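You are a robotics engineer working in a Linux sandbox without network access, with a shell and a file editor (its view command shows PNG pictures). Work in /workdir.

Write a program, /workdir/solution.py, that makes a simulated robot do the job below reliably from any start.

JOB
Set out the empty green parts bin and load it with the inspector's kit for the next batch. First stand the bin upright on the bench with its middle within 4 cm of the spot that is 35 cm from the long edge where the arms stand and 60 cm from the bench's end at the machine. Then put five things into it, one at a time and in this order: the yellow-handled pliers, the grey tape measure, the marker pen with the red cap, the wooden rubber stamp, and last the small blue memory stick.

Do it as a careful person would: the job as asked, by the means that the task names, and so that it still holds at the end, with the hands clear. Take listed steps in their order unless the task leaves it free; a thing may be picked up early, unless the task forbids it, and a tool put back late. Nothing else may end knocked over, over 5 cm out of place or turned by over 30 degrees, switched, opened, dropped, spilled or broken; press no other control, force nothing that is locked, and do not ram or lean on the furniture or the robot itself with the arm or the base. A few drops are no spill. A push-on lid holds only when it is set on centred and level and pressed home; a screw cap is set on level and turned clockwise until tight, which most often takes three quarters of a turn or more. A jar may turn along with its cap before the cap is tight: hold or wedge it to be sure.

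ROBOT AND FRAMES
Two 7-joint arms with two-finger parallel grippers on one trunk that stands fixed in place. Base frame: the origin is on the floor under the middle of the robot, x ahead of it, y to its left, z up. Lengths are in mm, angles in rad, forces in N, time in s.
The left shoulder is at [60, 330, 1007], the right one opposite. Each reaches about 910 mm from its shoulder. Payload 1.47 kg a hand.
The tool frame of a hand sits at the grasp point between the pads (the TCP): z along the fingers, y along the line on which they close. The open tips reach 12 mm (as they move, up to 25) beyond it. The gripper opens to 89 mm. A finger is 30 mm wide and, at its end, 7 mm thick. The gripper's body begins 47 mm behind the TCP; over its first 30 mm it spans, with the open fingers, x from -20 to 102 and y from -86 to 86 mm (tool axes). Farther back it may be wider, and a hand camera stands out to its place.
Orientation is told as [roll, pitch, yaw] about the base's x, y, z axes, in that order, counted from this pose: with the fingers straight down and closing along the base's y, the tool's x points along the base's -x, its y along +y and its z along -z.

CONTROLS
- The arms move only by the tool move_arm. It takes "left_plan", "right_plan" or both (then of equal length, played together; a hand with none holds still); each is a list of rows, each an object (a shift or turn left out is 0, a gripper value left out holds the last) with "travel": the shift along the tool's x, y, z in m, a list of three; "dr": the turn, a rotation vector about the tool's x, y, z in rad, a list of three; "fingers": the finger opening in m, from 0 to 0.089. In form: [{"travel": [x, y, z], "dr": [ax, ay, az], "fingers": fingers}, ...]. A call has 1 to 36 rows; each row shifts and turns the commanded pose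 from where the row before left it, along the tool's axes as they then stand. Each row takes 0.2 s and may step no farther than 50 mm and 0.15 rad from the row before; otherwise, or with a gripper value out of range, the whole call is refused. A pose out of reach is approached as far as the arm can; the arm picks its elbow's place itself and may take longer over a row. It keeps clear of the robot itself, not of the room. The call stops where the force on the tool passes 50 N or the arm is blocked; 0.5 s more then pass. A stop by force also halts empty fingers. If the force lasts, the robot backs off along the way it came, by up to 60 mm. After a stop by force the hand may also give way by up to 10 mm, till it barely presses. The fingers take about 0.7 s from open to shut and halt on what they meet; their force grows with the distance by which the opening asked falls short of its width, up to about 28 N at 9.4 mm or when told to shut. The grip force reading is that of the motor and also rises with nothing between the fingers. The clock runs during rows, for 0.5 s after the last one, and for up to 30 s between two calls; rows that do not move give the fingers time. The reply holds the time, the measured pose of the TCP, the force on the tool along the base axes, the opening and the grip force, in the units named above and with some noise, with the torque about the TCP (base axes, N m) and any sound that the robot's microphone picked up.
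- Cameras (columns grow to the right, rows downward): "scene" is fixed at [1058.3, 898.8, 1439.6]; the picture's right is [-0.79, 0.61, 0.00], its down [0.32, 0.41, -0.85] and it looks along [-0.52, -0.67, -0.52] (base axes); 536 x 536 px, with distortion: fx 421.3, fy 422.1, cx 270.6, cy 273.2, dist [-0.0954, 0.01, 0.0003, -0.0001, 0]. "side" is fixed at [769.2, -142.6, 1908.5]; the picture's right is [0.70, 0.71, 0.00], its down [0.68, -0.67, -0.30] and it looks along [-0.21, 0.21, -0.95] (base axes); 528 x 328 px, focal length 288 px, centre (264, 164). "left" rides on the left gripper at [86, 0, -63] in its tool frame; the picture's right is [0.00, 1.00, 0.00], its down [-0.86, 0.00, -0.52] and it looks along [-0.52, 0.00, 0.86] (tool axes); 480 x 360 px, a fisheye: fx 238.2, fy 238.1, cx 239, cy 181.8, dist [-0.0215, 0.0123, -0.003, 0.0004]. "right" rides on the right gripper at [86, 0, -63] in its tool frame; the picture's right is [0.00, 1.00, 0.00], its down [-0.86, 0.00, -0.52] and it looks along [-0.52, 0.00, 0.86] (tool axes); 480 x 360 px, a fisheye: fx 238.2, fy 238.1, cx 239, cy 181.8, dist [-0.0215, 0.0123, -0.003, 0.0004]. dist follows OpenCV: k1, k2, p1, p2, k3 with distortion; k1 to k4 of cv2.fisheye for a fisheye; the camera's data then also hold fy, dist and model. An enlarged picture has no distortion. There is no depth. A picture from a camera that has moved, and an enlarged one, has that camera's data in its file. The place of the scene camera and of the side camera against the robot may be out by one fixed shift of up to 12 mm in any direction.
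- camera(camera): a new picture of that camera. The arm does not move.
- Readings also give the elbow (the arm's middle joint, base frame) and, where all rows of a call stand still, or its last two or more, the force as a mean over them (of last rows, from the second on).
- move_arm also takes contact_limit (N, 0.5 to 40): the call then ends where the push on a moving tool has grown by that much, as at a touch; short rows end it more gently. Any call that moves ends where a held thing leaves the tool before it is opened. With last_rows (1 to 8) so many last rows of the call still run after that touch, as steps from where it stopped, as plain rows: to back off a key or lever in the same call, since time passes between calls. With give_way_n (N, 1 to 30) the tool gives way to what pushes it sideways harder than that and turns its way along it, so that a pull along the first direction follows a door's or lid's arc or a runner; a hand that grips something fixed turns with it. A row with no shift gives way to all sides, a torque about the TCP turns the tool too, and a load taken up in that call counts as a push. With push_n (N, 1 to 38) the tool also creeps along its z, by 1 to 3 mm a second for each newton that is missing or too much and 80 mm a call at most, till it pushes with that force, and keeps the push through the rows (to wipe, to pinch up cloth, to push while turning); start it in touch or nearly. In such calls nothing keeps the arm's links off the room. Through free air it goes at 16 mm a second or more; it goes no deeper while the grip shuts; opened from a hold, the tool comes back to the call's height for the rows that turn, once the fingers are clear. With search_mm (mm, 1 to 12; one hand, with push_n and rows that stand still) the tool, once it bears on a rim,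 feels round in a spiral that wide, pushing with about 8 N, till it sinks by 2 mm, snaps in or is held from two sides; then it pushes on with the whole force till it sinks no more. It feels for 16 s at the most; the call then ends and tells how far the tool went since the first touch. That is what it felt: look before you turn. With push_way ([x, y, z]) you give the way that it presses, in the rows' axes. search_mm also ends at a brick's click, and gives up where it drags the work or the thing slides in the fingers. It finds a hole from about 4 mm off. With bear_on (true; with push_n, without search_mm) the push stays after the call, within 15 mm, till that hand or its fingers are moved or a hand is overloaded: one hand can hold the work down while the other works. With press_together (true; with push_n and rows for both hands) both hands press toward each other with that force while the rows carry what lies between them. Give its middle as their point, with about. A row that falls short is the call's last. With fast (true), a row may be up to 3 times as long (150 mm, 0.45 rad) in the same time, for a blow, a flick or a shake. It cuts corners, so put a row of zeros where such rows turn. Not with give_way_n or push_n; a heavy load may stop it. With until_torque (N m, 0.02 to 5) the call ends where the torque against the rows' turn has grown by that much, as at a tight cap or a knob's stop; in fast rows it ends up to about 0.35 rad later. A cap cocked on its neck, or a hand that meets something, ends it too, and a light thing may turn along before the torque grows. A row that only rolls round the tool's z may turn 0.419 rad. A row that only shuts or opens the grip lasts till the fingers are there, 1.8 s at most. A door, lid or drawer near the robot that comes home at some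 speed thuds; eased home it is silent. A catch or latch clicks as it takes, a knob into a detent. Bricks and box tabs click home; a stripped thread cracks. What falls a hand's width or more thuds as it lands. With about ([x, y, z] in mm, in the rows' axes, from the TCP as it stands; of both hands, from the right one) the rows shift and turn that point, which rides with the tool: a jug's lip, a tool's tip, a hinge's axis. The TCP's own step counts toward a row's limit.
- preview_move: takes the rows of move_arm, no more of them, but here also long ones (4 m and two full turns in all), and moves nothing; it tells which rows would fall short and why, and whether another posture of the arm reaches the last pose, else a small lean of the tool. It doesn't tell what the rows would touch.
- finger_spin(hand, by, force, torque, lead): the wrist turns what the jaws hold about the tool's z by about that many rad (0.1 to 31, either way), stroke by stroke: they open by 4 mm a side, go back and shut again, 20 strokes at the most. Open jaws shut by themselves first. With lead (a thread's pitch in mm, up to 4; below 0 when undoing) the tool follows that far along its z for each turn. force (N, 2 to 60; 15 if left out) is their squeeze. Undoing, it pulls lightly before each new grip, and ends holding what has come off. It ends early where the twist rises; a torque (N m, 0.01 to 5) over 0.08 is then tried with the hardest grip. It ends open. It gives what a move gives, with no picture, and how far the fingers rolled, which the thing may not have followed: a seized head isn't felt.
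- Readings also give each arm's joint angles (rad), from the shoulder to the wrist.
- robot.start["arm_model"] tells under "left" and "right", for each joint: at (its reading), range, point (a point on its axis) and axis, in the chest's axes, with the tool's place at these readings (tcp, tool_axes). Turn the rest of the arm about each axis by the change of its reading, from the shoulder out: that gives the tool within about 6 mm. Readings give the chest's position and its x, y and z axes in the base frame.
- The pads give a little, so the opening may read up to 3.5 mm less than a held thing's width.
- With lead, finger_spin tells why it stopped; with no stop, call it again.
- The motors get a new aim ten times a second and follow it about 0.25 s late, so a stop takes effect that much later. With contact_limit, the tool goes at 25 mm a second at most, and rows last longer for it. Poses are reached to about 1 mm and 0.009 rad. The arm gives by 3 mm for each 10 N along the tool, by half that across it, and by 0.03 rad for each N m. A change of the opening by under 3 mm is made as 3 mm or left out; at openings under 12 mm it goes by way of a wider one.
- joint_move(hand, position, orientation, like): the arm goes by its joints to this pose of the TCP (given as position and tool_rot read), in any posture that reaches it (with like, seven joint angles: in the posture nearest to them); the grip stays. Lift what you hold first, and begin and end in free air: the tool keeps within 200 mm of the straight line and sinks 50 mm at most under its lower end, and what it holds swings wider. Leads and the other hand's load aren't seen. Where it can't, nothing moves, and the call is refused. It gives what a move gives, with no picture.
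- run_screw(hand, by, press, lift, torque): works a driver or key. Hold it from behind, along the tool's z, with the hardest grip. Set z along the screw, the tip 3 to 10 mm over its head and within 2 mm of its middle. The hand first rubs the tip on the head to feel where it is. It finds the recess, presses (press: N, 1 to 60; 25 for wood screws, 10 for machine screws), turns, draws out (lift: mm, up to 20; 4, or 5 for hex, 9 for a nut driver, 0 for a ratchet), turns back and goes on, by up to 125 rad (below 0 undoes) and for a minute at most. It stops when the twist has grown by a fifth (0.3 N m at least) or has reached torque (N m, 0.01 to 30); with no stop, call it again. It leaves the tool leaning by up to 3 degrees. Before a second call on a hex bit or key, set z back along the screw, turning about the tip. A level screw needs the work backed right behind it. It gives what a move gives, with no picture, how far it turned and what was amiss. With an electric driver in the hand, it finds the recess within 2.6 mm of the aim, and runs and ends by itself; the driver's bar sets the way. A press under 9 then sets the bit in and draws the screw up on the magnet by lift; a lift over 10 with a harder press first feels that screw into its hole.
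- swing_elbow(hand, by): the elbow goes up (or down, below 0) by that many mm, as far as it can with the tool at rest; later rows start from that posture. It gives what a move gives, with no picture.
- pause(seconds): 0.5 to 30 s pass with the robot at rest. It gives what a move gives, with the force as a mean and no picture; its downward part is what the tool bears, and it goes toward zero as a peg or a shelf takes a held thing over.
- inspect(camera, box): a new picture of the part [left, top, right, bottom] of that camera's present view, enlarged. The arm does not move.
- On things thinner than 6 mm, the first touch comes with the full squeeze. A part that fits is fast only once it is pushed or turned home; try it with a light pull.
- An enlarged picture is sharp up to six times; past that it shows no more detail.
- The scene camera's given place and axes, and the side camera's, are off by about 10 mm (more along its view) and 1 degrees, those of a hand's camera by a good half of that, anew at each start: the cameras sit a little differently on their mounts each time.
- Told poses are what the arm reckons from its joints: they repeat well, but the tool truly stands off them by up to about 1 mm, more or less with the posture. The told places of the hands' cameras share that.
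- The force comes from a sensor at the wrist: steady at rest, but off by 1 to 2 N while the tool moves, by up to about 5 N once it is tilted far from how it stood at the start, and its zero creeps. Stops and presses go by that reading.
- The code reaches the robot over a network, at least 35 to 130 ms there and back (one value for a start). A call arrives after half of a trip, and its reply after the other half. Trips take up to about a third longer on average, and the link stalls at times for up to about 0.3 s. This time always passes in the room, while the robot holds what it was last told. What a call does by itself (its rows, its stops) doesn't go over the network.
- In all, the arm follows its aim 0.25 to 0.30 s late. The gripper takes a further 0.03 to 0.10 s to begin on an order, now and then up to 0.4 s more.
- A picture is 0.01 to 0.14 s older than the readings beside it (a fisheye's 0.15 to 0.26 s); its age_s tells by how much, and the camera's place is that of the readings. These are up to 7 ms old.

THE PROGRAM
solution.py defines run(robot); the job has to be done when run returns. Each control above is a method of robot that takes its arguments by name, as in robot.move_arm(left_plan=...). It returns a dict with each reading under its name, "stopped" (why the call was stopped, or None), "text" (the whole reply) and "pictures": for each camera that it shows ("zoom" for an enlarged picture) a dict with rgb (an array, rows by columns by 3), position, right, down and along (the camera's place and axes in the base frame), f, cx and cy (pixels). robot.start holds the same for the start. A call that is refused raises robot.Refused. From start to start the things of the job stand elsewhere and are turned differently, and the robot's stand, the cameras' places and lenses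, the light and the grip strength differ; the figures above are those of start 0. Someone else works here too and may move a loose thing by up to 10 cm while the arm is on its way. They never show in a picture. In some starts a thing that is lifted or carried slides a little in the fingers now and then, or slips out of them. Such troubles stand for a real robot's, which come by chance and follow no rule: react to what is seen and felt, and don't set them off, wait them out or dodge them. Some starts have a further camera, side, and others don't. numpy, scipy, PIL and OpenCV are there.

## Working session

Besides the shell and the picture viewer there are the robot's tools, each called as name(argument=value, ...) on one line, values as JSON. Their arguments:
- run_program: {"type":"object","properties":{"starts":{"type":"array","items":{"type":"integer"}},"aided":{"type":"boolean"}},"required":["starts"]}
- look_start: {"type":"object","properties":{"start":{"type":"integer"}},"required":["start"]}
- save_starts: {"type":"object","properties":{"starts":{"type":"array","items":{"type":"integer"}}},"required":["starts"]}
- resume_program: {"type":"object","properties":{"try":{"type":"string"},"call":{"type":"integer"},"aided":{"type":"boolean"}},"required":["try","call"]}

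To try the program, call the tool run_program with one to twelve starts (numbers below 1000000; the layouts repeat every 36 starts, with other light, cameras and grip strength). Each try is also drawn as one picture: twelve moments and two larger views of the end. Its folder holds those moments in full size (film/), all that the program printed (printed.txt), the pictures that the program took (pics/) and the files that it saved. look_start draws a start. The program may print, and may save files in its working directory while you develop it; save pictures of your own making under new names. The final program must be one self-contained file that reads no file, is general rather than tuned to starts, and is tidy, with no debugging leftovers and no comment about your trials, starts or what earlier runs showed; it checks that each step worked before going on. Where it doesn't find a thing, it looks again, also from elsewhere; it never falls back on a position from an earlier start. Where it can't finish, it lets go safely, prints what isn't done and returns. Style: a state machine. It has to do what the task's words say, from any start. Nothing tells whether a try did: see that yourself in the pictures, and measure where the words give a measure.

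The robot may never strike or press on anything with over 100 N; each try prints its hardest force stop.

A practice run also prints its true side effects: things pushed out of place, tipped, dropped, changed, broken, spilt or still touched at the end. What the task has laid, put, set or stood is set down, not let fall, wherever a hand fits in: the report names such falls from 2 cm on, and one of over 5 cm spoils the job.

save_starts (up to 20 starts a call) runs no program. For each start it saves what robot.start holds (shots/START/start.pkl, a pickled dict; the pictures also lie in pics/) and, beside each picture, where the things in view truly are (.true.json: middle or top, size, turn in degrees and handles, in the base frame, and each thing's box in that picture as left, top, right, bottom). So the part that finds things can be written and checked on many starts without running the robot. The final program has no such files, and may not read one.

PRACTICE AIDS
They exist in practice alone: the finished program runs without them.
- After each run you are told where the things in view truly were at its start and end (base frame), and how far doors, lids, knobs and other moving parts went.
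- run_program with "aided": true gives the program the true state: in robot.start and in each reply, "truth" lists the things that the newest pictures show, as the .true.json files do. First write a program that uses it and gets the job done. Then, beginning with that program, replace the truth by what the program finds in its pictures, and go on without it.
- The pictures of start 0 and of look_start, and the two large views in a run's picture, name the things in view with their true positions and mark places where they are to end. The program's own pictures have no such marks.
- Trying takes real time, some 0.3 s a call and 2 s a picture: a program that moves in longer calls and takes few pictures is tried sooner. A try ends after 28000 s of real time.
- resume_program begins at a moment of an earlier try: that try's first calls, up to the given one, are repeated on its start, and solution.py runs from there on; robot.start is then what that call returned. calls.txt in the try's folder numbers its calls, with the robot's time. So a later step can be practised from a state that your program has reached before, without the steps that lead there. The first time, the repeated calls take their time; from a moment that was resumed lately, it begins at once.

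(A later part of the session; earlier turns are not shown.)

View /workdir/runs/035_start608/film.png

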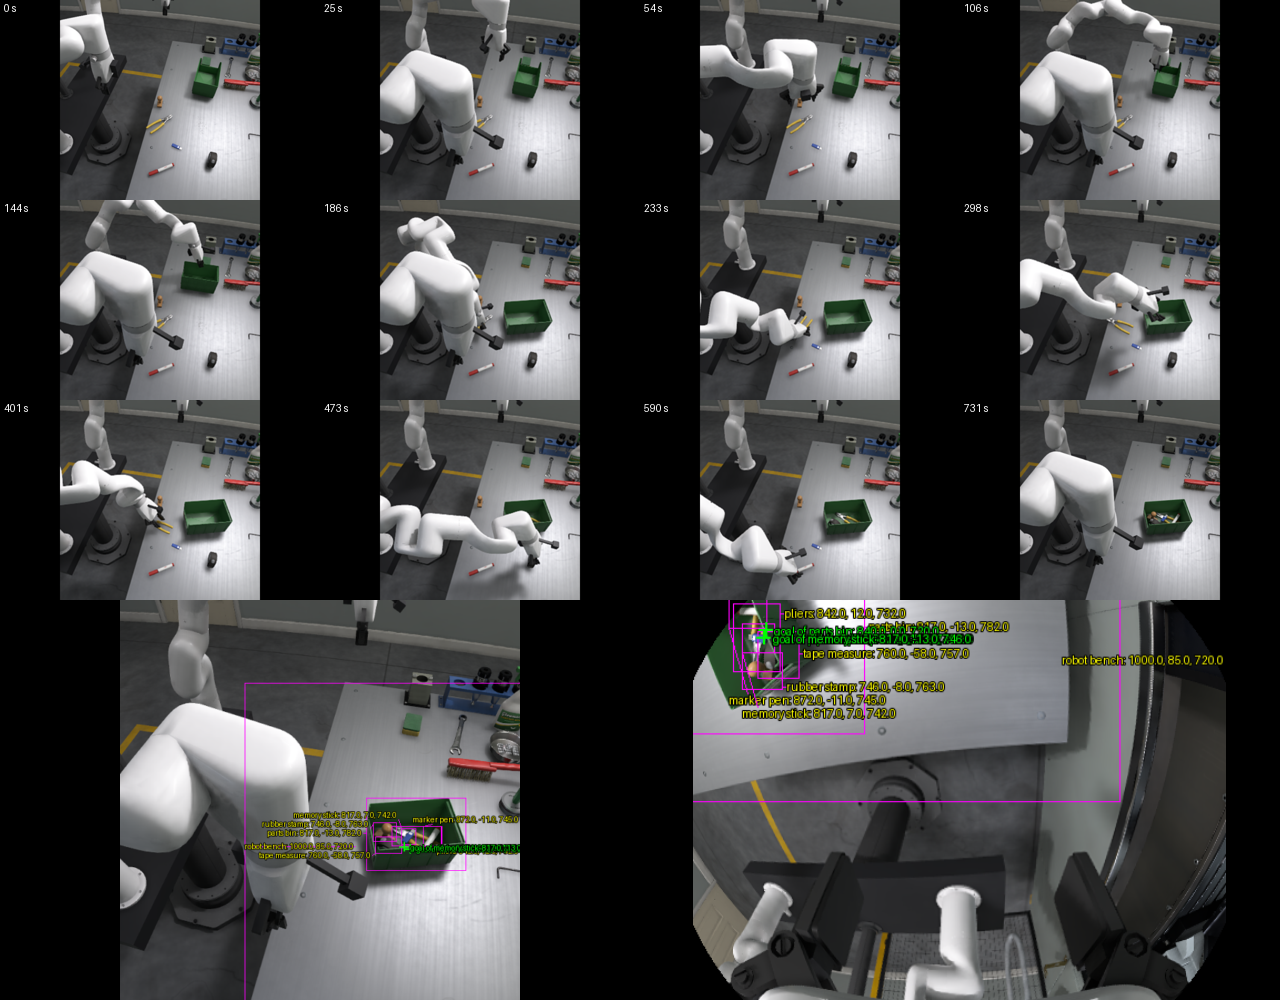

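run_program(starts=[700,701,702,703,704,705,706,707,708,709,710,711], aided=false)

```text
start 700: the program ran to its end; ended at 591 s after 293 calls; force stops 0; side effects: none; picture: runs/036_start700/film.png
truly, at the start (base frame, mm): parts bin middle [763.0, 241.0, 782.0], turned -170.0 degrees; robot bench top [1000.0, 85.0, 720.0], turned 180.0 degrees; pliers middle [560.0, -64.0, 728.0], turned -166.0 degrees; tape measure middle [789.0, -257.0, 753.0], turned -150.0 degrees; marker pen middle [679.0, -388.0, 729.0], turned 83.0 degrees; rubber stamp middle [532.0, 53.0, 759.0], turned 56.0 degrees; memory stick middle [700.0, -150.0, 724.0], turned 180.0 degrees
truly, at the end (base frame, mm): parts bin middle [818.0, -7.0, 782.0], turned -73.0 degrees; robot bench top [1000.0, 85.0, 720.0], turned 180.0 degrees; pliers middle [837.0, 13.0, 732.0], turned 164.0 degrees; tape measure middle [761.0, -52.0, 757.0], turned 155.0 degrees; marker pen middle [838.0, 13.0, 748.0], turned -127.0 degrees; rubber stamp middle [747.0, -3.0, 763.0], turned 157.0 degrees; memory stick middle [804.0, 4.0, 745.0], turned -120.0 degrees
The bin stands on its spot, with the kit in it.

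start 701: the program ran to its end; ended at 481 s after 247 calls; force stops 0; side effects: none; picture: runs/036_start701/film.png
truly, at the start (base frame, mm): parts bin middle [803.0, 253.0, 782.0], turned 0.0 degrees; robot bench top [1000.0, 85.0, 720.0], turned 180.0 degrees; pliers middle [653.0, -3.0, 728.0], turned -92.0 degrees; tape measure middle [800.0, -213.0, 753.0], turned 99.0 degrees; marker pen middle [656.0, -250.0, 729.0], turned 46.0 degrees; rubber stamp middle [555.0, 135.0, 759.0], turned 172.0 degrees; memory stick middle [680.0, -140.0, 724.0], turned 123.0 degrees
truly, at the end (base frame, mm): parts bin middle [815.0, -10.0, 782.0], turned -73.0 degrees; robot bench top [1000.0, 85.0, 720.0], turned 180.0 degrees; pliers middle [836.0, 11.0, 732.0], turned 165.0 degrees; tape measure middle [760.0, -55.0, 757.0], turned 156.0 degrees; marker pen middle [838.0, 9.0, 748.0], turned 55.0 degrees; rubber stamp middle [745.0, -7.0, 763.0], turned 158.0 degrees; memory stick middle [808.0, 12.0, 745.0], turned 66.0 degrees
The bin stands on its spot, with the kit in it.

start 702: the program ran to its end; ended at 539 s after 280 calls; force stops 0; side effects: none; picture: runs/036_start702/film.png
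truly, at the start (base frame, mm): parts bin middle [807.0, 270.0, 782.0], turned 172.0 degrees; robot bench top [1000.0, 35.0, 720.0], turned 180.0 degrees; pliers middle [574.0, -99.0, 728.0], turned -147.0 degrees; tape measure middle [789.0, -222.0, 753.0], turned -140.0 degrees; marker pen middle [637.0, -246.0, 729.0], turned 179.0 degrees; rubber stamp middle [568.0, 13.0, 759.0], turned 74.0 degrees; memory stick middle [700.0, -200.0, 724.0], turned 180.0 degrees
truly, at the end (base frame, mm): parts bin middle [831.0, -55.0, 782.0], turned -76.0 degrees; robot bench top [1000.0, 35.0, 720.0], turned 180.0 degrees; pliers middle [854.0, -35.0, 732.0], turned 157.0 degrees; tape measure middle [771.0, -97.0, 757.0], turned 152.0 degrees; marker pen middle [864.0, -45.0, 746.0], turned 50.0 degrees; rubber stamp middle [759.0, -49.0, 763.0], turned 154.0 degrees; memory stick middle [816.0, -51.0, 737.0], turned -128.0 degrees
The bin stands on its spot, with the kit in it.

start 703: the program ran to its end; ended at 574 s after 282 calls; force stops 0; side effects: none; picture: runs/036_start703/film.png
truly, at the start (base frame, mm): parts bin middle [827.0, 209.0, 782.0], turned 13.0 degrees; robot bench top [1050.0, 135.0, 720.0], turned 180.0 degrees; pliers middle [592.0, -43.0, 728.0], turned 91.0 degrees; tape measure middle [843.0, -216.0, 753.0], turned -43.0 degrees; marker pen middle [635.0, -305.0, 729.0], turned -122.0 degrees; rubber stamp middle [587.0, 124.0, 759.0], turned -172.0 degrees; memory stick middle [739.0, -159.0, 724.0], turned -171.0 degrees
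truly, at the end (base frame, mm): parts bin middle [867.0, 63.0, 782.0], turned -114.0 degrees; robot bench top [1050.0, 135.0, 720.0], turned 180.0 degrees; pliers middle [891.0, 68.0, 732.0], turned 124.0 degrees; tape measure middle [797.0, 66.0, 757.0], turned 113.0 degrees; marker pen middle [900.0, 64.0, 747.0], turned -169.0 degrees; rubber stamp middle [818.0, 112.0, 763.0], turned -68.0 degrees; memory stick middle [870.0, 81.0, 747.0], turned -172.0 degrees
The bin stands on its spot, with the kit in it.

start 704: the program ran to its end; ended at 734 s after 377 calls; force stops 0; side effects: none; picture: runs/036_start704/film.png
truly, at the start (base frame, mm): parts bin middle [774.0, 263.0, 782.0], turned 79.0 degrees; robot bench top [1000.0, 135.0, 720.0], turned -180.0 degrees; pliers middle [562.0, -58.0, 728.0], turned -144.0 degrees; tape measure middle [829.0, -276.0, 753.0], turned 107.0 degrees; marker pen middle [643.0, -308.0, 729.0], turned -24.0 degrees; rubber stamp middle [574.0, 92.0, 759.0], turned 44.0 degrees; memory stick middle [719.0, -136.0, 724.0], turned -97.0 degrees
truly, at the end (base frame, mm): parts bin middle [815.0, 34.0, 782.0], turned -70.0 degrees; robot bench top [1000.0, 135.0, 720.0], turned -180.0 degrees; pliers middle [834.0, 56.0, 732.0], turned 168.0 degrees; tape measure middle [762.0, -14.0, 757.0], turned -21.0 degrees; marker pen middle [844.0, 50.0, 746.0], turned 55.0 degrees; rubber stamp middle [742.0, 33.0, 763.0], turned 158.0 degrees; memory stick middle [805.0, 41.0, 741.0], turned -115.0 degrees
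The bin stands on its spot, with the kit in it.

start 705: the program ran to its end; ended at 559 s after 276 calls; force stops 0; side effects: none; picture: runs/036_start705/film.png
truly, at the start (base frame, mm): parts bin middle [797.0, 180.0, 782.0], turned 82.0 degrees; robot bench top [1000.0, 85.0, 720.0], turned 180.0 degrees; pliers middle [562.0, -113.0, 728.0], turned -145.0 degrees; tape measure middle [823.0, -250.0, 753.0], turned -75.0 degrees; marker pen middle [675.0, -310.0, 729.0], turned 79.0 degrees; rubber stamp middle [591.0, 97.0, 759.0], turned 155.0 degrees; memory stick middle [752.0, -191.0, 724.0], turned 124.0 degrees
truly, at the end (base frame, mm): parts bin middle [816.0, -10.0, 782.0], turned -73.0 degrees; robot bench top [1000.0, 85.0, 720.0], turned 180.0 degrees; pliers middle [835.0, 11.0, 732.0], turned 163.0 degrees; tape measure middle [759.0, -54.0, 757.0], turned 155.0 degrees; marker pen middle [839.0, 5.0, 747.0], turned 51.0 degrees; rubber stamp middle [746.0, -5.0, 763.0], turned 155.0 degrees; memory stick middle [807.0, -2.0, 742.0], turned -125.0 degrees
The bin stands on its spot, with the kit in it.

start 706: the program ran to its end; ended at 480 s after 252 calls; force stops 0; side effects: none; picture: runs/036_start706/film.png
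truly, at the start (base frame, mm): parts bin middle [750.0, 335.0, 782.0], turned -90.0 degrees; robot bench top [1000.0, 135.0, 720.0], turned 180.0 degrees; pliers middle [538.0, -39.0, 728.0], turned 111.0 degrees; tape measure middle [820.0, -238.0, 753.0], turned -22.0 degrees; marker pen middle [643.0, -348.0, 729.0], turned 51.0 degrees; rubber stamp middle [626.0, 112.0, 759.0], turned -150.0 degrees; memory stick middle [758.0, -132.0, 724.0], turned -159.0 degrees
truly, at the end (base frame, mm): parts bin middle [815.0, 35.0, 782.0], turned -70.0 degrees; robot bench top [1000.0, 135.0, 720.0], turned 180.0 degrees; pliers middle [835.0, 59.0, 732.0], turned 164.0 degrees; tape measure middle [761.0, -13.0, 757.0], turned -21.0 degrees; marker pen middle [845.0, 49.0, 746.0], turned 61.0 degrees; rubber stamp middle [744.0, 33.0, 763.0], turned -22.0 degrees; memory stick middle [810.0, 42.0, 742.0], turned -121.0 degrees
The bin stands on its spot, with the kit in it.

start 707: the program ran to its end; ended at 555 s after 285 calls; force stops 0; side effects: none; picture: runs/036_start707/film.png
truly, at the start (base frame, mm): parts bin middle [842.0, 102.0, 782.0], turned 11.0 degrees; robot bench top [1000.0, 35.0, 720.0], turned 180.0 degrees; pliers middle [613.0, -163.0, 728.0], turned -97.0 degrees; tape measure middle [805.0, -225.0, 753.0], turned -8.0 degrees; marker pen middle [660.0, -385.0, 729.0], turned -89.0 degrees; rubber stamp middle [545.0, -84.0, 759.0], turned 86.0 degrees; memory stick middle [700.0, -200.0, 724.0], turned 180.0 degrees
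truly, at the end (base frame, mm): parts bin middle [832.0, -53.0, 782.0], turned -76.0 degrees; robot bench top [1000.0, 35.0, 720.0], turned 180.0 degrees; pliers middle [853.0, -35.0, 732.0], turned 161.0 degrees; tape measure middle [775.0, -96.0, 757.0], turned -27.0 degrees; marker pen middle [864.0, -43.0, 745.0], turned 50.0 degrees; rubber stamp middle [761.0, -46.0, 763.0], turned 153.0 degrees; memory stick middle [829.0, -44.0, 742.0], turned -119.0 degrees
The bin stands on its spot, with the kit in it.

start 708: the program ran to its end; ended at 501 s after 255 calls; force stops 0; side effects: none; picture: runs/036_start708/film.png
truly, at the start (base frame, mm): parts bin middle [855.0, 216.0, 782.0], turned -95.0 degrees; robot bench top [1000.0, 135.0, 720.0], turned 180.0 degrees; pliers middle [584.0, -88.0, 728.0], turned -47.0 degrees; tape measure middle [902.0, -173.0, 753.0], turned 179.0 degrees; marker pen middle [723.0, -297.0, 729.0], turned 61.0 degrees; rubber stamp middle [616.0, 105.0, 759.0], turned -74.0 degrees; memory stick middle [757.0, -112.0, 724.0], turned -21.0 degrees
truly, at the end (base frame, mm): parts bin middle [816.0, 36.0, 782.0], turned -70.0 degrees; robot bench top [1000.0, 135.0, 720.0], turned 180.0 degrees; pliers middle [834.0, 57.0, 732.0], turned 167.0 degrees; tape measure middle [761.0, -10.0, 757.0], turned 158.0 degrees; marker pen middle [847.0, 50.0, 746.0], turned 54.0 degrees; rubber stamp middle [742.0, 39.0, 763.0], turned -24.0 degrees; memory stick middle [813.0, 54.0, 743.0], turned 57.0 degrees
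The parts bin slipped out of the fingers.
The bin stands on its spot, with the kit in it.

start 709: the program ran to its end; ended at 686 s after 360 calls; force stops 0; side effects: none; picture: runs/036_start709/film.png
truly, at the start (base frame, mm): parts bin middle [805.0, 224.0, 782.0], turned -90.0 degrees; robot bench top [1000.0, 135.0, 720.0], turned 180.0 degrees; pliers middle [609.0, -3.0, 728.0], turned 180.0 degrees; tape measure middle [865.0, -234.0, 753.0], turned 102.0 degrees; marker pen middle [624.0, -264.0, 729.0], turned -53.0 degrees; rubber stamp middle [563.0, 93.0, 759.0], turned -61.0 degrees; memory stick middle [823.0, -127.0, 724.0], turned -177.0 degrees
truly, at the end (base frame, mm): parts bin middle [820.0, 42.0, 782.0], turned -70.0 degrees; robot bench top [1000.0, 135.0, 720.0], turned 180.0 degrees; pliers middle [834.0, 62.0, 732.0], turned 167.0 degrees; tape measure middle [766.0, -6.0, 757.0], turned 159.0 degrees; marker pen middle [850.0, 55.0, 747.0], turned 51.0 degrees; rubber stamp middle [749.0, 42.0, 763.0], turned -22.0 degrees; memory stick middle [812.0, 51.0, 743.0], turned -122.0 degrees
The pliers slipped out of the fingers.
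The pliers slipped out of the fingers.
The pliers slipped out of the fingers.
The bin stands on its spot, with the kit in it.

start 710: the program ran to its end; ended at 569 s after 296 calls; force stops 0; side effects: none; picture: runs/036_start710/film.png
truly, at the start (base frame, mm): parts bin middle [801.0, 217.0, 782.0], turned -168.0 degrees; robot bench top [1000.0, 85.0, 720.0], turned 180.0 degrees; pliers middle [600.0, -53.0, 728.0], turned -19.0 degrees; tape measure middle [837.0, -220.0, 753.0], turned 89.0 degrees; marker pen middle [665.0, -352.0, 729.0], turned 94.0 degrees; rubber stamp middle [560.0, 54.0, 759.0], turned 12.0 degrees; memory stick middle [708.0, -173.0, 724.0], turned -168.0 degrees
truly, at the end (base frame, mm): parts bin middle [816.0, -8.0, 782.0], turned -73.0 degrees; robot bench top [1000.0, 85.0, 720.0], turned 180.0 degrees; pliers middle [834.0, 12.0, 732.0], turned 164.0 degrees; tape measure middle [761.0, -54.0, 757.0], turned 155.0 degrees; marker pen middle [842.0, 5.0, 746.0], turned 54.0 degrees; rubber stamp middle [745.0, -4.0, 763.0], turned -25.0 degrees; memory stick middle [801.0, 3.0, 745.0], turned -116.0 degrees
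The bin stands on its spot, with the kit in it.

start 711: the program ran to its end; ended at 444 s after 233 calls; force stops 0; side effects: none; picture: runs/036_start711/film.png
truly, at the start (base frame, mm): parts bin middle [750.0, 335.0, 782.0], turned -90.0 degrees; robot bench top [1000.0, 135.0, 720.0], turned 180.0 degrees; pliers middle [537.0, -39.0, 728.0], turned -99.0 degrees; tape measure middle [784.0, -118.0, 753.0], turned -131.0 degrees; marker pen middle [598.0, -239.0, 729.0], turned 93.0 degrees; rubber stamp middle [556.0, 141.0, 759.0], turned 124.0 degrees; memory stick middle [681.0, -61.0, 724.0], turned -12.0 degrees
truly, at the end (base frame, mm): parts bin middle [819.0, 41.0, 782.0], turned -70.0 degrees; robot bench top [1000.0, 135.0, 720.0], turned 180.0 degrees; pliers middle [836.0, 62.0, 732.0], turned 167.0 degrees; tape measure middle [764.0, -6.0, 757.0], turned 158.0 degrees; marker pen middle [846.0, 55.0, 746.0], turned 57.0 degrees; rubber stamp middle [749.0, 41.0, 763.0], turned 159.0 degrees; memory stick middle [813.0, 47.0, 743.0], turned -122.0 degrees
The bin stands on its spot, with the kit in it.
```

```bash
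cd /workdir; ls runs/036_start709 runs/036_start709/film; cat > dev/endmont.py <<'E'
import sys,glob,cv2,numpy as np
ims=[]
for d in sorted(glob.glob(f'/workdir/runs/{sys.argv[1]}_*')):
    ps=sorted(p for p in glob.glob(d+'/pics/*.png'))
    im=cv2.imread(ps[-1]); im=cv2.resize(im,(400,300)); cv2.putText(im,d[-3:],(4,22),0,.7,(0,255,255),2); ims.append(im)
while len(ims)%4: ims.append(ims[0]*0)
cv2.imwrite('/tmp/v.png',np.vstack([np.hstack(ims[i:i+4]) for i in range(0,len(ims),4)]))
E
python dev/endmont.py 036
```

```text
runs/036_start709:
calls.txt
film
film.png
pics
printed.txt
solution.py

runs/036_start709/film:
00_0s.png
01_25s.png
02_49s.png
03_105s.png
04_144s.png
05_188s.png
06_238s.png
07_303s.png
08_375s.png
09_463s.png
10_575s.png
11_686s.png
```

View /tmp/v.png

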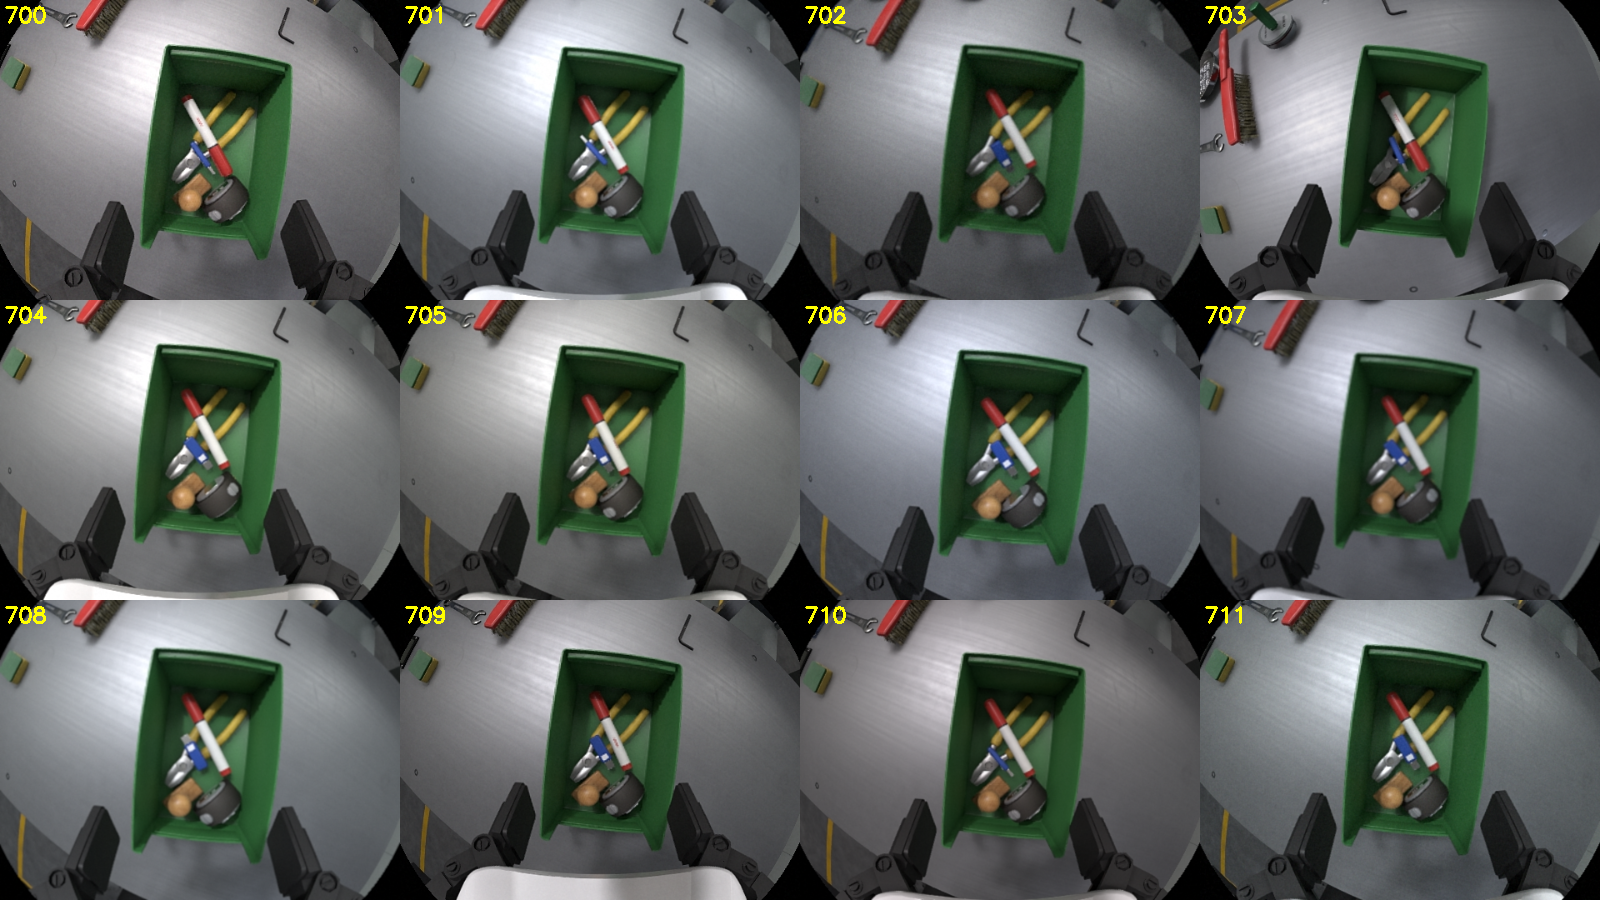

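run_program(starts=[712,713,714,715,716,717,718,719,720,721,722,723], aided=false)

```text
start 712: the program ran to its end; ended at 590 s after 301 calls; force stops 0; side effects: none; picture: runs/037_start712/film.png
truly, at the start (base frame, mm): parts bin middle [827.0, 302.0, 782.0], turned 174.0 degrees; robot bench top [1000.0, 135.0, 720.0], turned 180.0 degrees; pliers middle [607.0, 76.0, 728.0], turned 19.0 degrees; tape measure middle [828.0, -160.0, 753.0], turned 139.0 degrees; marker pen middle [660.0, -266.0, 729.0], turned -4.0 degrees; rubber stamp middle [582.0, 183.0, 759.0], turned 19.0 degrees; memory stick middle [746.0, -107.0, 724.0], turned 155.0 degrees
truly, at the end (base frame, mm): parts bin middle [815.0, 33.0, 782.0], turned -70.0 degrees; robot bench top [1000.0, 135.0, 720.0], turned 180.0 degrees; pliers middle [834.0, 56.0, 732.0], turned 167.0 degrees; tape measure middle [760.0, -15.0, 757.0], turned 158.0 degrees; marker pen middle [839.0, 51.0, 747.0], turned 55.0 degrees; rubber stamp middle [744.0, 33.0, 763.0], turned -20.0 degrees; memory stick middle [805.0, 40.0, 742.0], turned -121.0 degrees
The bin stands on its spot, with the kit in it.

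start 713: the program ran to its end; ended at 536 s after 264 calls; force stops 0; side effects: none; picture: runs/037_start713/film.png
truly, at the start (base frame, mm): parts bin middle [904.0, 171.0, 782.0], turned 91.0 degrees; robot bench top [1000.0, 85.0, 720.0], turned 180.0 degrees; pliers middle [651.0, -100.0, 728.0], turned 71.0 degrees; tape measure middle [874.0, -237.0, 753.0], turned 160.0 degrees; marker pen middle [658.0, -387.0, 729.0], turned -147.0 degrees; rubber stamp middle [523.0, 27.0, 759.0], turned -110.0 degrees; memory stick middle [774.0, -180.0, 724.0], turned -38.0 degrees
truly, at the end (base frame, mm): parts bin middle [818.0, -7.0, 782.0], turned -73.0 degrees; robot bench top [1000.0, 85.0, 720.0], turned 180.0 degrees; pliers middle [836.0, 13.0, 732.0], turned 164.0 degrees; tape measure middle [763.0, -53.0, 757.0], turned 155.0 degrees; marker pen middle [836.0, 13.0, 747.0], turned -127.0 degrees; rubber stamp middle [747.0, -4.0, 763.0], turned -25.0 degrees; memory stick middle [807.0, 16.0, 745.0], turned 62.0 degrees
The bin stands on its spot, with the kit in it.

start 714: the program ran to its end; ended at 555 s after 272 calls; force stops 0; side effects: none; picture: runs/037_start714/film.png
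truly, at the start (base frame, mm): parts bin middle [763.0, 143.0, 782.0], turned 95.0 degrees; robot bench top [1000.0, 85.0, 720.0], turned 180.0 degrees; pliers middle [555.0, -100.0, 728.0], turned 50.0 degrees; tape measure middle [808.0, -308.0, 753.0], turned 64.0 degrees; marker pen middle [623.0, -351.0, 729.0], turned -180.0 degrees; rubber stamp middle [535.0, 54.0, 759.0], turned 150.0 degrees; memory stick middle [673.0, -200.0, 724.0], turned -51.0 degrees
truly, at the end (base frame, mm): parts bin middle [820.0, -7.0, 782.0], turned -73.0 degrees; robot bench top [1000.0, 85.0, 720.0], turned 180.0 degrees; pliers middle [837.0, 15.0, 732.0], turned 164.0 degrees; tape measure middle [764.0, -52.0, 757.0], turned -24.0 degrees; marker pen middle [848.0, 7.0, 746.0], turned 54.0 degrees; rubber stamp middle [751.0, -4.0, 763.0], turned 157.0 degrees; memory stick middle [822.0, 16.0, 744.0], turned 56.0 degrees
The tape measure slipped out of the fingers.
The bin stands on its spot, with the kit in it.

start 715: the program ran to its end; ended at 456 s after 227 calls; force stops 0; side effects: none; picture: runs/037_start715/film.png
truly, at the start (base frame, mm): parts bin middle [784.0, 188.0, 782.0], turned -89.0 degrees; robot bench top [1000.0, 35.0, 720.0], turned 180.0 degrees; pliers middle [600.0, -16.0, 728.0], turned 144.0 degrees; tape measure middle [828.0, -260.0, 753.0], turned -13.0 degrees; marker pen middle [655.0, -358.0, 729.0], turned 92.0 degrees; rubber stamp middle [596.0, 104.0, 759.0], turned 161.0 degrees; memory stick middle [726.0, -212.0, 724.0], turned 55.0 degrees
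truly, at the end (base frame, mm): parts bin middle [830.0, -55.0, 782.0], turned -76.0 degrees; robot bench top [1000.0, 35.0, 720.0], turned 180.0 degrees; pliers middle [851.0, -37.0, 732.0], turned 161.0 degrees; tape measure middle [771.0, -97.0, 757.0], turned -28.0 degrees; marker pen middle [855.0, -44.0, 747.0], turned 50.0 degrees; rubber stamp middle [760.0, -47.0, 763.0], turned 152.0 degrees; memory stick middle [828.0, -39.0, 742.0], turned 53.0 degrees
The bin stands on its spot, with the kit in it.

start 716: the program ran to its end; ended at 508 s after 257 calls; force stops 0; side effects: none; picture: runs/037_start716/film.png
truly, at the start (base frame, mm): parts bin middle [806.0, 303.0, 782.0], turned 174.0 degrees; robot bench top [1000.0, 85.0, 720.0], turned 180.0 degrees; pliers middle [570.0, -78.0, 728.0], turned 48.0 degrees; tape measure middle [873.0, -237.0, 753.0], turned -94.0 degrees; marker pen middle [627.0, -333.0, 729.0], turned -146.0 degrees; rubber stamp middle [531.0, 68.0, 759.0], turned -85.0 degrees; memory stick middle [684.0, -197.0, 724.0], turned -14.0 degrees
truly, at the end (base frame, mm): parts bin middle [815.0, -10.0, 782.0], turned -73.0 degrees; robot bench top [1000.0, 85.0, 720.0], turned 180.0 degrees; pliers middle [834.0, 11.0, 732.0], turned 163.0 degrees; tape measure middle [757.0, -54.0, 757.0], turned 155.0 degrees; marker pen middle [832.0, 10.0, 748.0], turned -132.0 degrees; rubber stamp middle [744.0, -6.0, 763.0], turned -23.0 degrees; memory stick middle [802.0, 12.0, 745.0], turned 61.0 degrees
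The bin stands on its spot, with the kit in it.

start 717: the program ran to its end; ended at 435 s after 232 calls; force stops 0; side effects: none; picture: runs/037_start717/film.png
truly, at the start (base frame, mm): parts bin middle [820.0, 110.0, 782.0], turned -6.0 degrees; robot bench top [1000.0, 35.0, 720.0], turned -180.0 degrees; pliers middle [564.0, -218.0, 728.0], turned -122.0 degrees; tape measure middle [842.0, -296.0, 753.0], turned 153.0 degrees; marker pen middle [711.0, -378.0, 729.0], turned -142.0 degrees; rubber stamp middle [548.0, -54.0, 759.0], turned 89.0 degrees; memory stick middle [758.0, -242.0, 724.0], turned 6.0 degrees
truly, at the end (base frame, mm): parts bin middle [832.0, -49.0, 782.0], turned -76.0 degrees; robot bench top [1000.0, 35.0, 720.0], turned -180.0 degrees; pliers middle [852.0, -30.0, 732.0], turned 162.0 degrees; tape measure middle [772.0, -91.0, 757.0], turned 153.0 degrees; marker pen middle [847.0, -28.0, 747.0], turned -130.0 degrees; rubber stamp middle [762.0, -42.0, 763.0], turned 154.0 degrees; memory stick middle [822.0, -23.0, 745.0], turned 57.0 degrees
The bin stands on its spot, with the kit in it.

start 718: the program ran to its end; ended at 458 s after 238 calls; force stops 0; side effects: none; picture: runs/037_start718/film.png
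truly, at the start (base frame, mm): parts bin middle [887.0, 176.0, 782.0], turned 155.0 degrees; robot bench top [1000.0, 135.0, 720.0], turned -180.0 degrees; pliers middle [566.0, -99.0, 728.0], turned -98.0 degrees; tape measure middle [791.0, -148.0, 753.0], turned -90.0 degrees; marker pen middle [611.0, -318.0, 729.0], turned -132.0 degrees; rubber stamp middle [579.0, 51.0, 759.0], turned -175.0 degrees; memory stick middle [671.0, -122.0, 724.0], turned 83.0 degrees
truly, at the end (base frame, mm): parts bin middle [817.0, 35.0, 782.0], turned -70.0 degrees; robot bench top [1000.0, 135.0, 720.0], turned -180.0 degrees; pliers middle [834.0, 57.0, 732.0], turned 166.0 degrees; tape measure middle [765.0, -12.0, 757.0], turned 159.0 degrees; marker pen middle [875.0, 33.0, 745.0], turned -122.0 degrees; rubber stamp middle [748.0, 35.0, 763.0], turned 159.0 degrees; memory stick middle [816.0, 56.0, 743.0], turned 59.0 degrees
The bin stands on its spot, with the kit in it.

start 719: the program ran to its end; ended at 456 s after 232 calls; force stops 0; side effects: none; picture: runs/037_start719/film.png
truly, at the start (base frame, mm): parts bin middle [791.0, 344.0, 782.0], turned -3.0 degrees; robot bench top [1000.0, 135.0, 720.0], turned 180.0 degrees; pliers middle [521.0, -13.0, 728.0], turned -87.0 degrees; tape measure middle [755.0, -190.0, 753.0], turned -115.0 degrees; marker pen middle [629.0, -212.0, 729.0], turned 78.0 degrees; rubber stamp middle [610.0, 203.0, 759.0], turned -179.0 degrees; memory stick middle [668.0, -27.0, 724.0], turned 20.0 degrees
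truly, at the end (base frame, mm): parts bin middle [819.0, 37.0, 782.0], turned -71.0 degrees; robot bench top [1000.0, 135.0, 720.0], turned 180.0 degrees; pliers middle [837.0, 65.0, 732.0], turned 165.0 degrees; tape measure middle [764.0, -11.0, 757.0], turned 157.0 degrees; marker pen middle [839.0, 54.0, 748.0], turned 52.0 degrees; rubber stamp middle [747.0, 36.0, 763.0], turned 158.0 degrees; memory stick middle [797.0, 49.0, 738.0], turned -117.0 degrees
The pliers slipped out of the fingers.
The bin stands on its spot, with the kit in it.

start 720: the program ran to its end; ended at 550 s after 280 calls; force stops 0; side effects: none; picture: runs/037_start720/film.png
truly, at the start (base frame, mm): parts bin middle [788.0, 313.0, 782.0], turned 0.0 degrees; robot bench top [1000.0, 85.0, 720.0], turned 180.0 degrees; pliers middle [607.0, -163.0, 728.0], turned -129.0 degrees; tape measure middle [879.0, -241.0, 753.0], turned -36.0 degrees; marker pen middle [640.0, -344.0, 729.0], turned -75.0 degrees; rubber stamp middle [559.0, 62.0, 759.0], turned 48.0 degrees; memory stick middle [714.0, -165.0, 724.0], turned 75.0 degrees
truly, at the end (base frame, mm): parts bin middle [819.0, -10.0, 782.0], turned -73.0 degrees; robot bench top [1000.0, 85.0, 720.0], turned 180.0 degrees; pliers middle [840.0, 9.0, 732.0], turned 164.0 degrees; tape measure middle [763.0, -54.0, 757.0], turned -25.0 degrees; marker pen middle [845.0, 3.0, 746.0], turned 50.0 degrees; rubber stamp middle [747.0, -6.0, 763.0], turned 157.0 degrees; memory stick middle [799.0, 18.0, 741.0], turned 87.0 degrees
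The bin stands on its spot, with the kit in it.

start 721: the program ran to its end; ended at 568 s after 286 calls; force stops 0; side effects: none; picture: runs/037_start721/film.png
truly, at the start (base frame, mm): parts bin middle [820.0, 72.0, 782.0], turned -3.0 degrees; robot bench top [1050.0, 35.0, 720.0], turned 180.0 degrees; pliers middle [593.0, -132.0, 728.0], turned 126.0 degrees; tape measure middle [899.0, -256.0, 753.0], turned 67.0 degrees; marker pen middle [736.0, -307.0, 729.0], turned -99.0 degrees; rubber stamp middle [591.0, 17.0, 759.0], turned -26.0 degrees; memory stick middle [774.0, -204.0, 724.0], turned -12.0 degrees
truly, at the end (base frame, mm): parts bin middle [865.0, -58.0, 782.0], turned -78.0 degrees; robot bench top [1050.0, 35.0, 720.0], turned 180.0 degrees; pliers middle [883.0, -41.0, 732.0], turned 160.0 degrees; tape measure middle [805.0, -99.0, 757.0], turned -29.0 degrees; marker pen middle [884.0, -37.0, 747.0], turned -134.0 degrees; rubber stamp middle [794.0, -49.0, 763.0], turned -30.0 degrees; memory stick middle [859.0, -38.0, 747.0], turned 47.0 degrees
The pliers slipped out of the fingers.
The bin stands on its spot, with the kit in it.

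start 722: the program ran to its end; ended at 512 s after 250 calls; force stops 0; side effects: none; picture: runs/037_start722/film.png
truly, at the start (base frame, mm): parts bin middle [788.0, 332.0, 782.0], turned 178.0 degrees; robot bench top [1000.0, 135.0, 720.0], turned -180.0 degrees; pliers middle [661.0, 41.0, 728.0], turned 71.0 degrees; tape measure middle [786.0, -144.0, 753.0], turned 79.0 degrees; marker pen middle [679.0, -244.0, 729.0], turned -34.0 degrees; rubber stamp middle [552.0, 194.0, 759.0], turned -152.0 degrees; memory stick middle [700.0, -100.0, 724.0], turned -180.0 degrees
truly, at the end (base frame, mm): parts bin middle [815.0, 40.0, 782.0], turned -69.0 degrees; robot bench top [1000.0, 135.0, 720.0], turned -180.0 degrees; pliers middle [833.0, 60.0, 732.0], turned 167.0 degrees; tape measure middle [761.0, -8.0, 757.0], turned -21.0 degrees; marker pen middle [843.0, 54.0, 746.0], turned 54.0 degrees; rubber stamp middle [743.0, 39.0, 763.0], turned 160.0 degrees; memory stick middle [803.0, 44.0, 741.0], turned -115.0 degrees
The bin stands on its spot, with the kit in it.

start 723: the program ran to its end; ended at 518 s after 258 calls; force stops 0; side effects: none; picture: runs/037_start723/film.png
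truly, at the start (base frame, mm): parts bin middle [806.0, 182.0, 782.0], turned -75.0 degrees; robot bench top [1050.0, 35.0, 720.0], turned 180.0 degrees; pliers middle [635.0, -141.0, 728.0], turned -3.0 degrees; tape measure middle [857.0, -311.0, 753.0], turned -131.0 degrees; marker pen middle [685.0, -379.0, 729.0], turned -47.0 degrees; rubber stamp middle [637.0, -12.0, 759.0], turned -157.0 degrees; memory stick middle [710.0, -230.0, 724.0], turned -176.0 degrees
truly, at the end (base frame, mm): parts bin middle [867.0, -55.0, 782.0], turned -77.0 degrees; robot bench top [1050.0, 35.0, 720.0], turned 180.0 degrees; pliers middle [886.0, -36.0, 732.0], turned 161.0 degrees; tape measure middle [807.0, -97.0, 757.0], turned 151.0 degrees; marker pen middle [896.0, -43.0, 746.0], turned 46.0 degrees; rubber stamp middle [794.0, -47.0, 763.0], turned -29.0 degrees; memory stick middle [861.0, -45.0, 746.0], turned -132.0 degrees
The bin stands on its spot, with the kit in it.
```

```bash
cd /workdir; python dev/endmont.py 037
```

```text
(no output)
```

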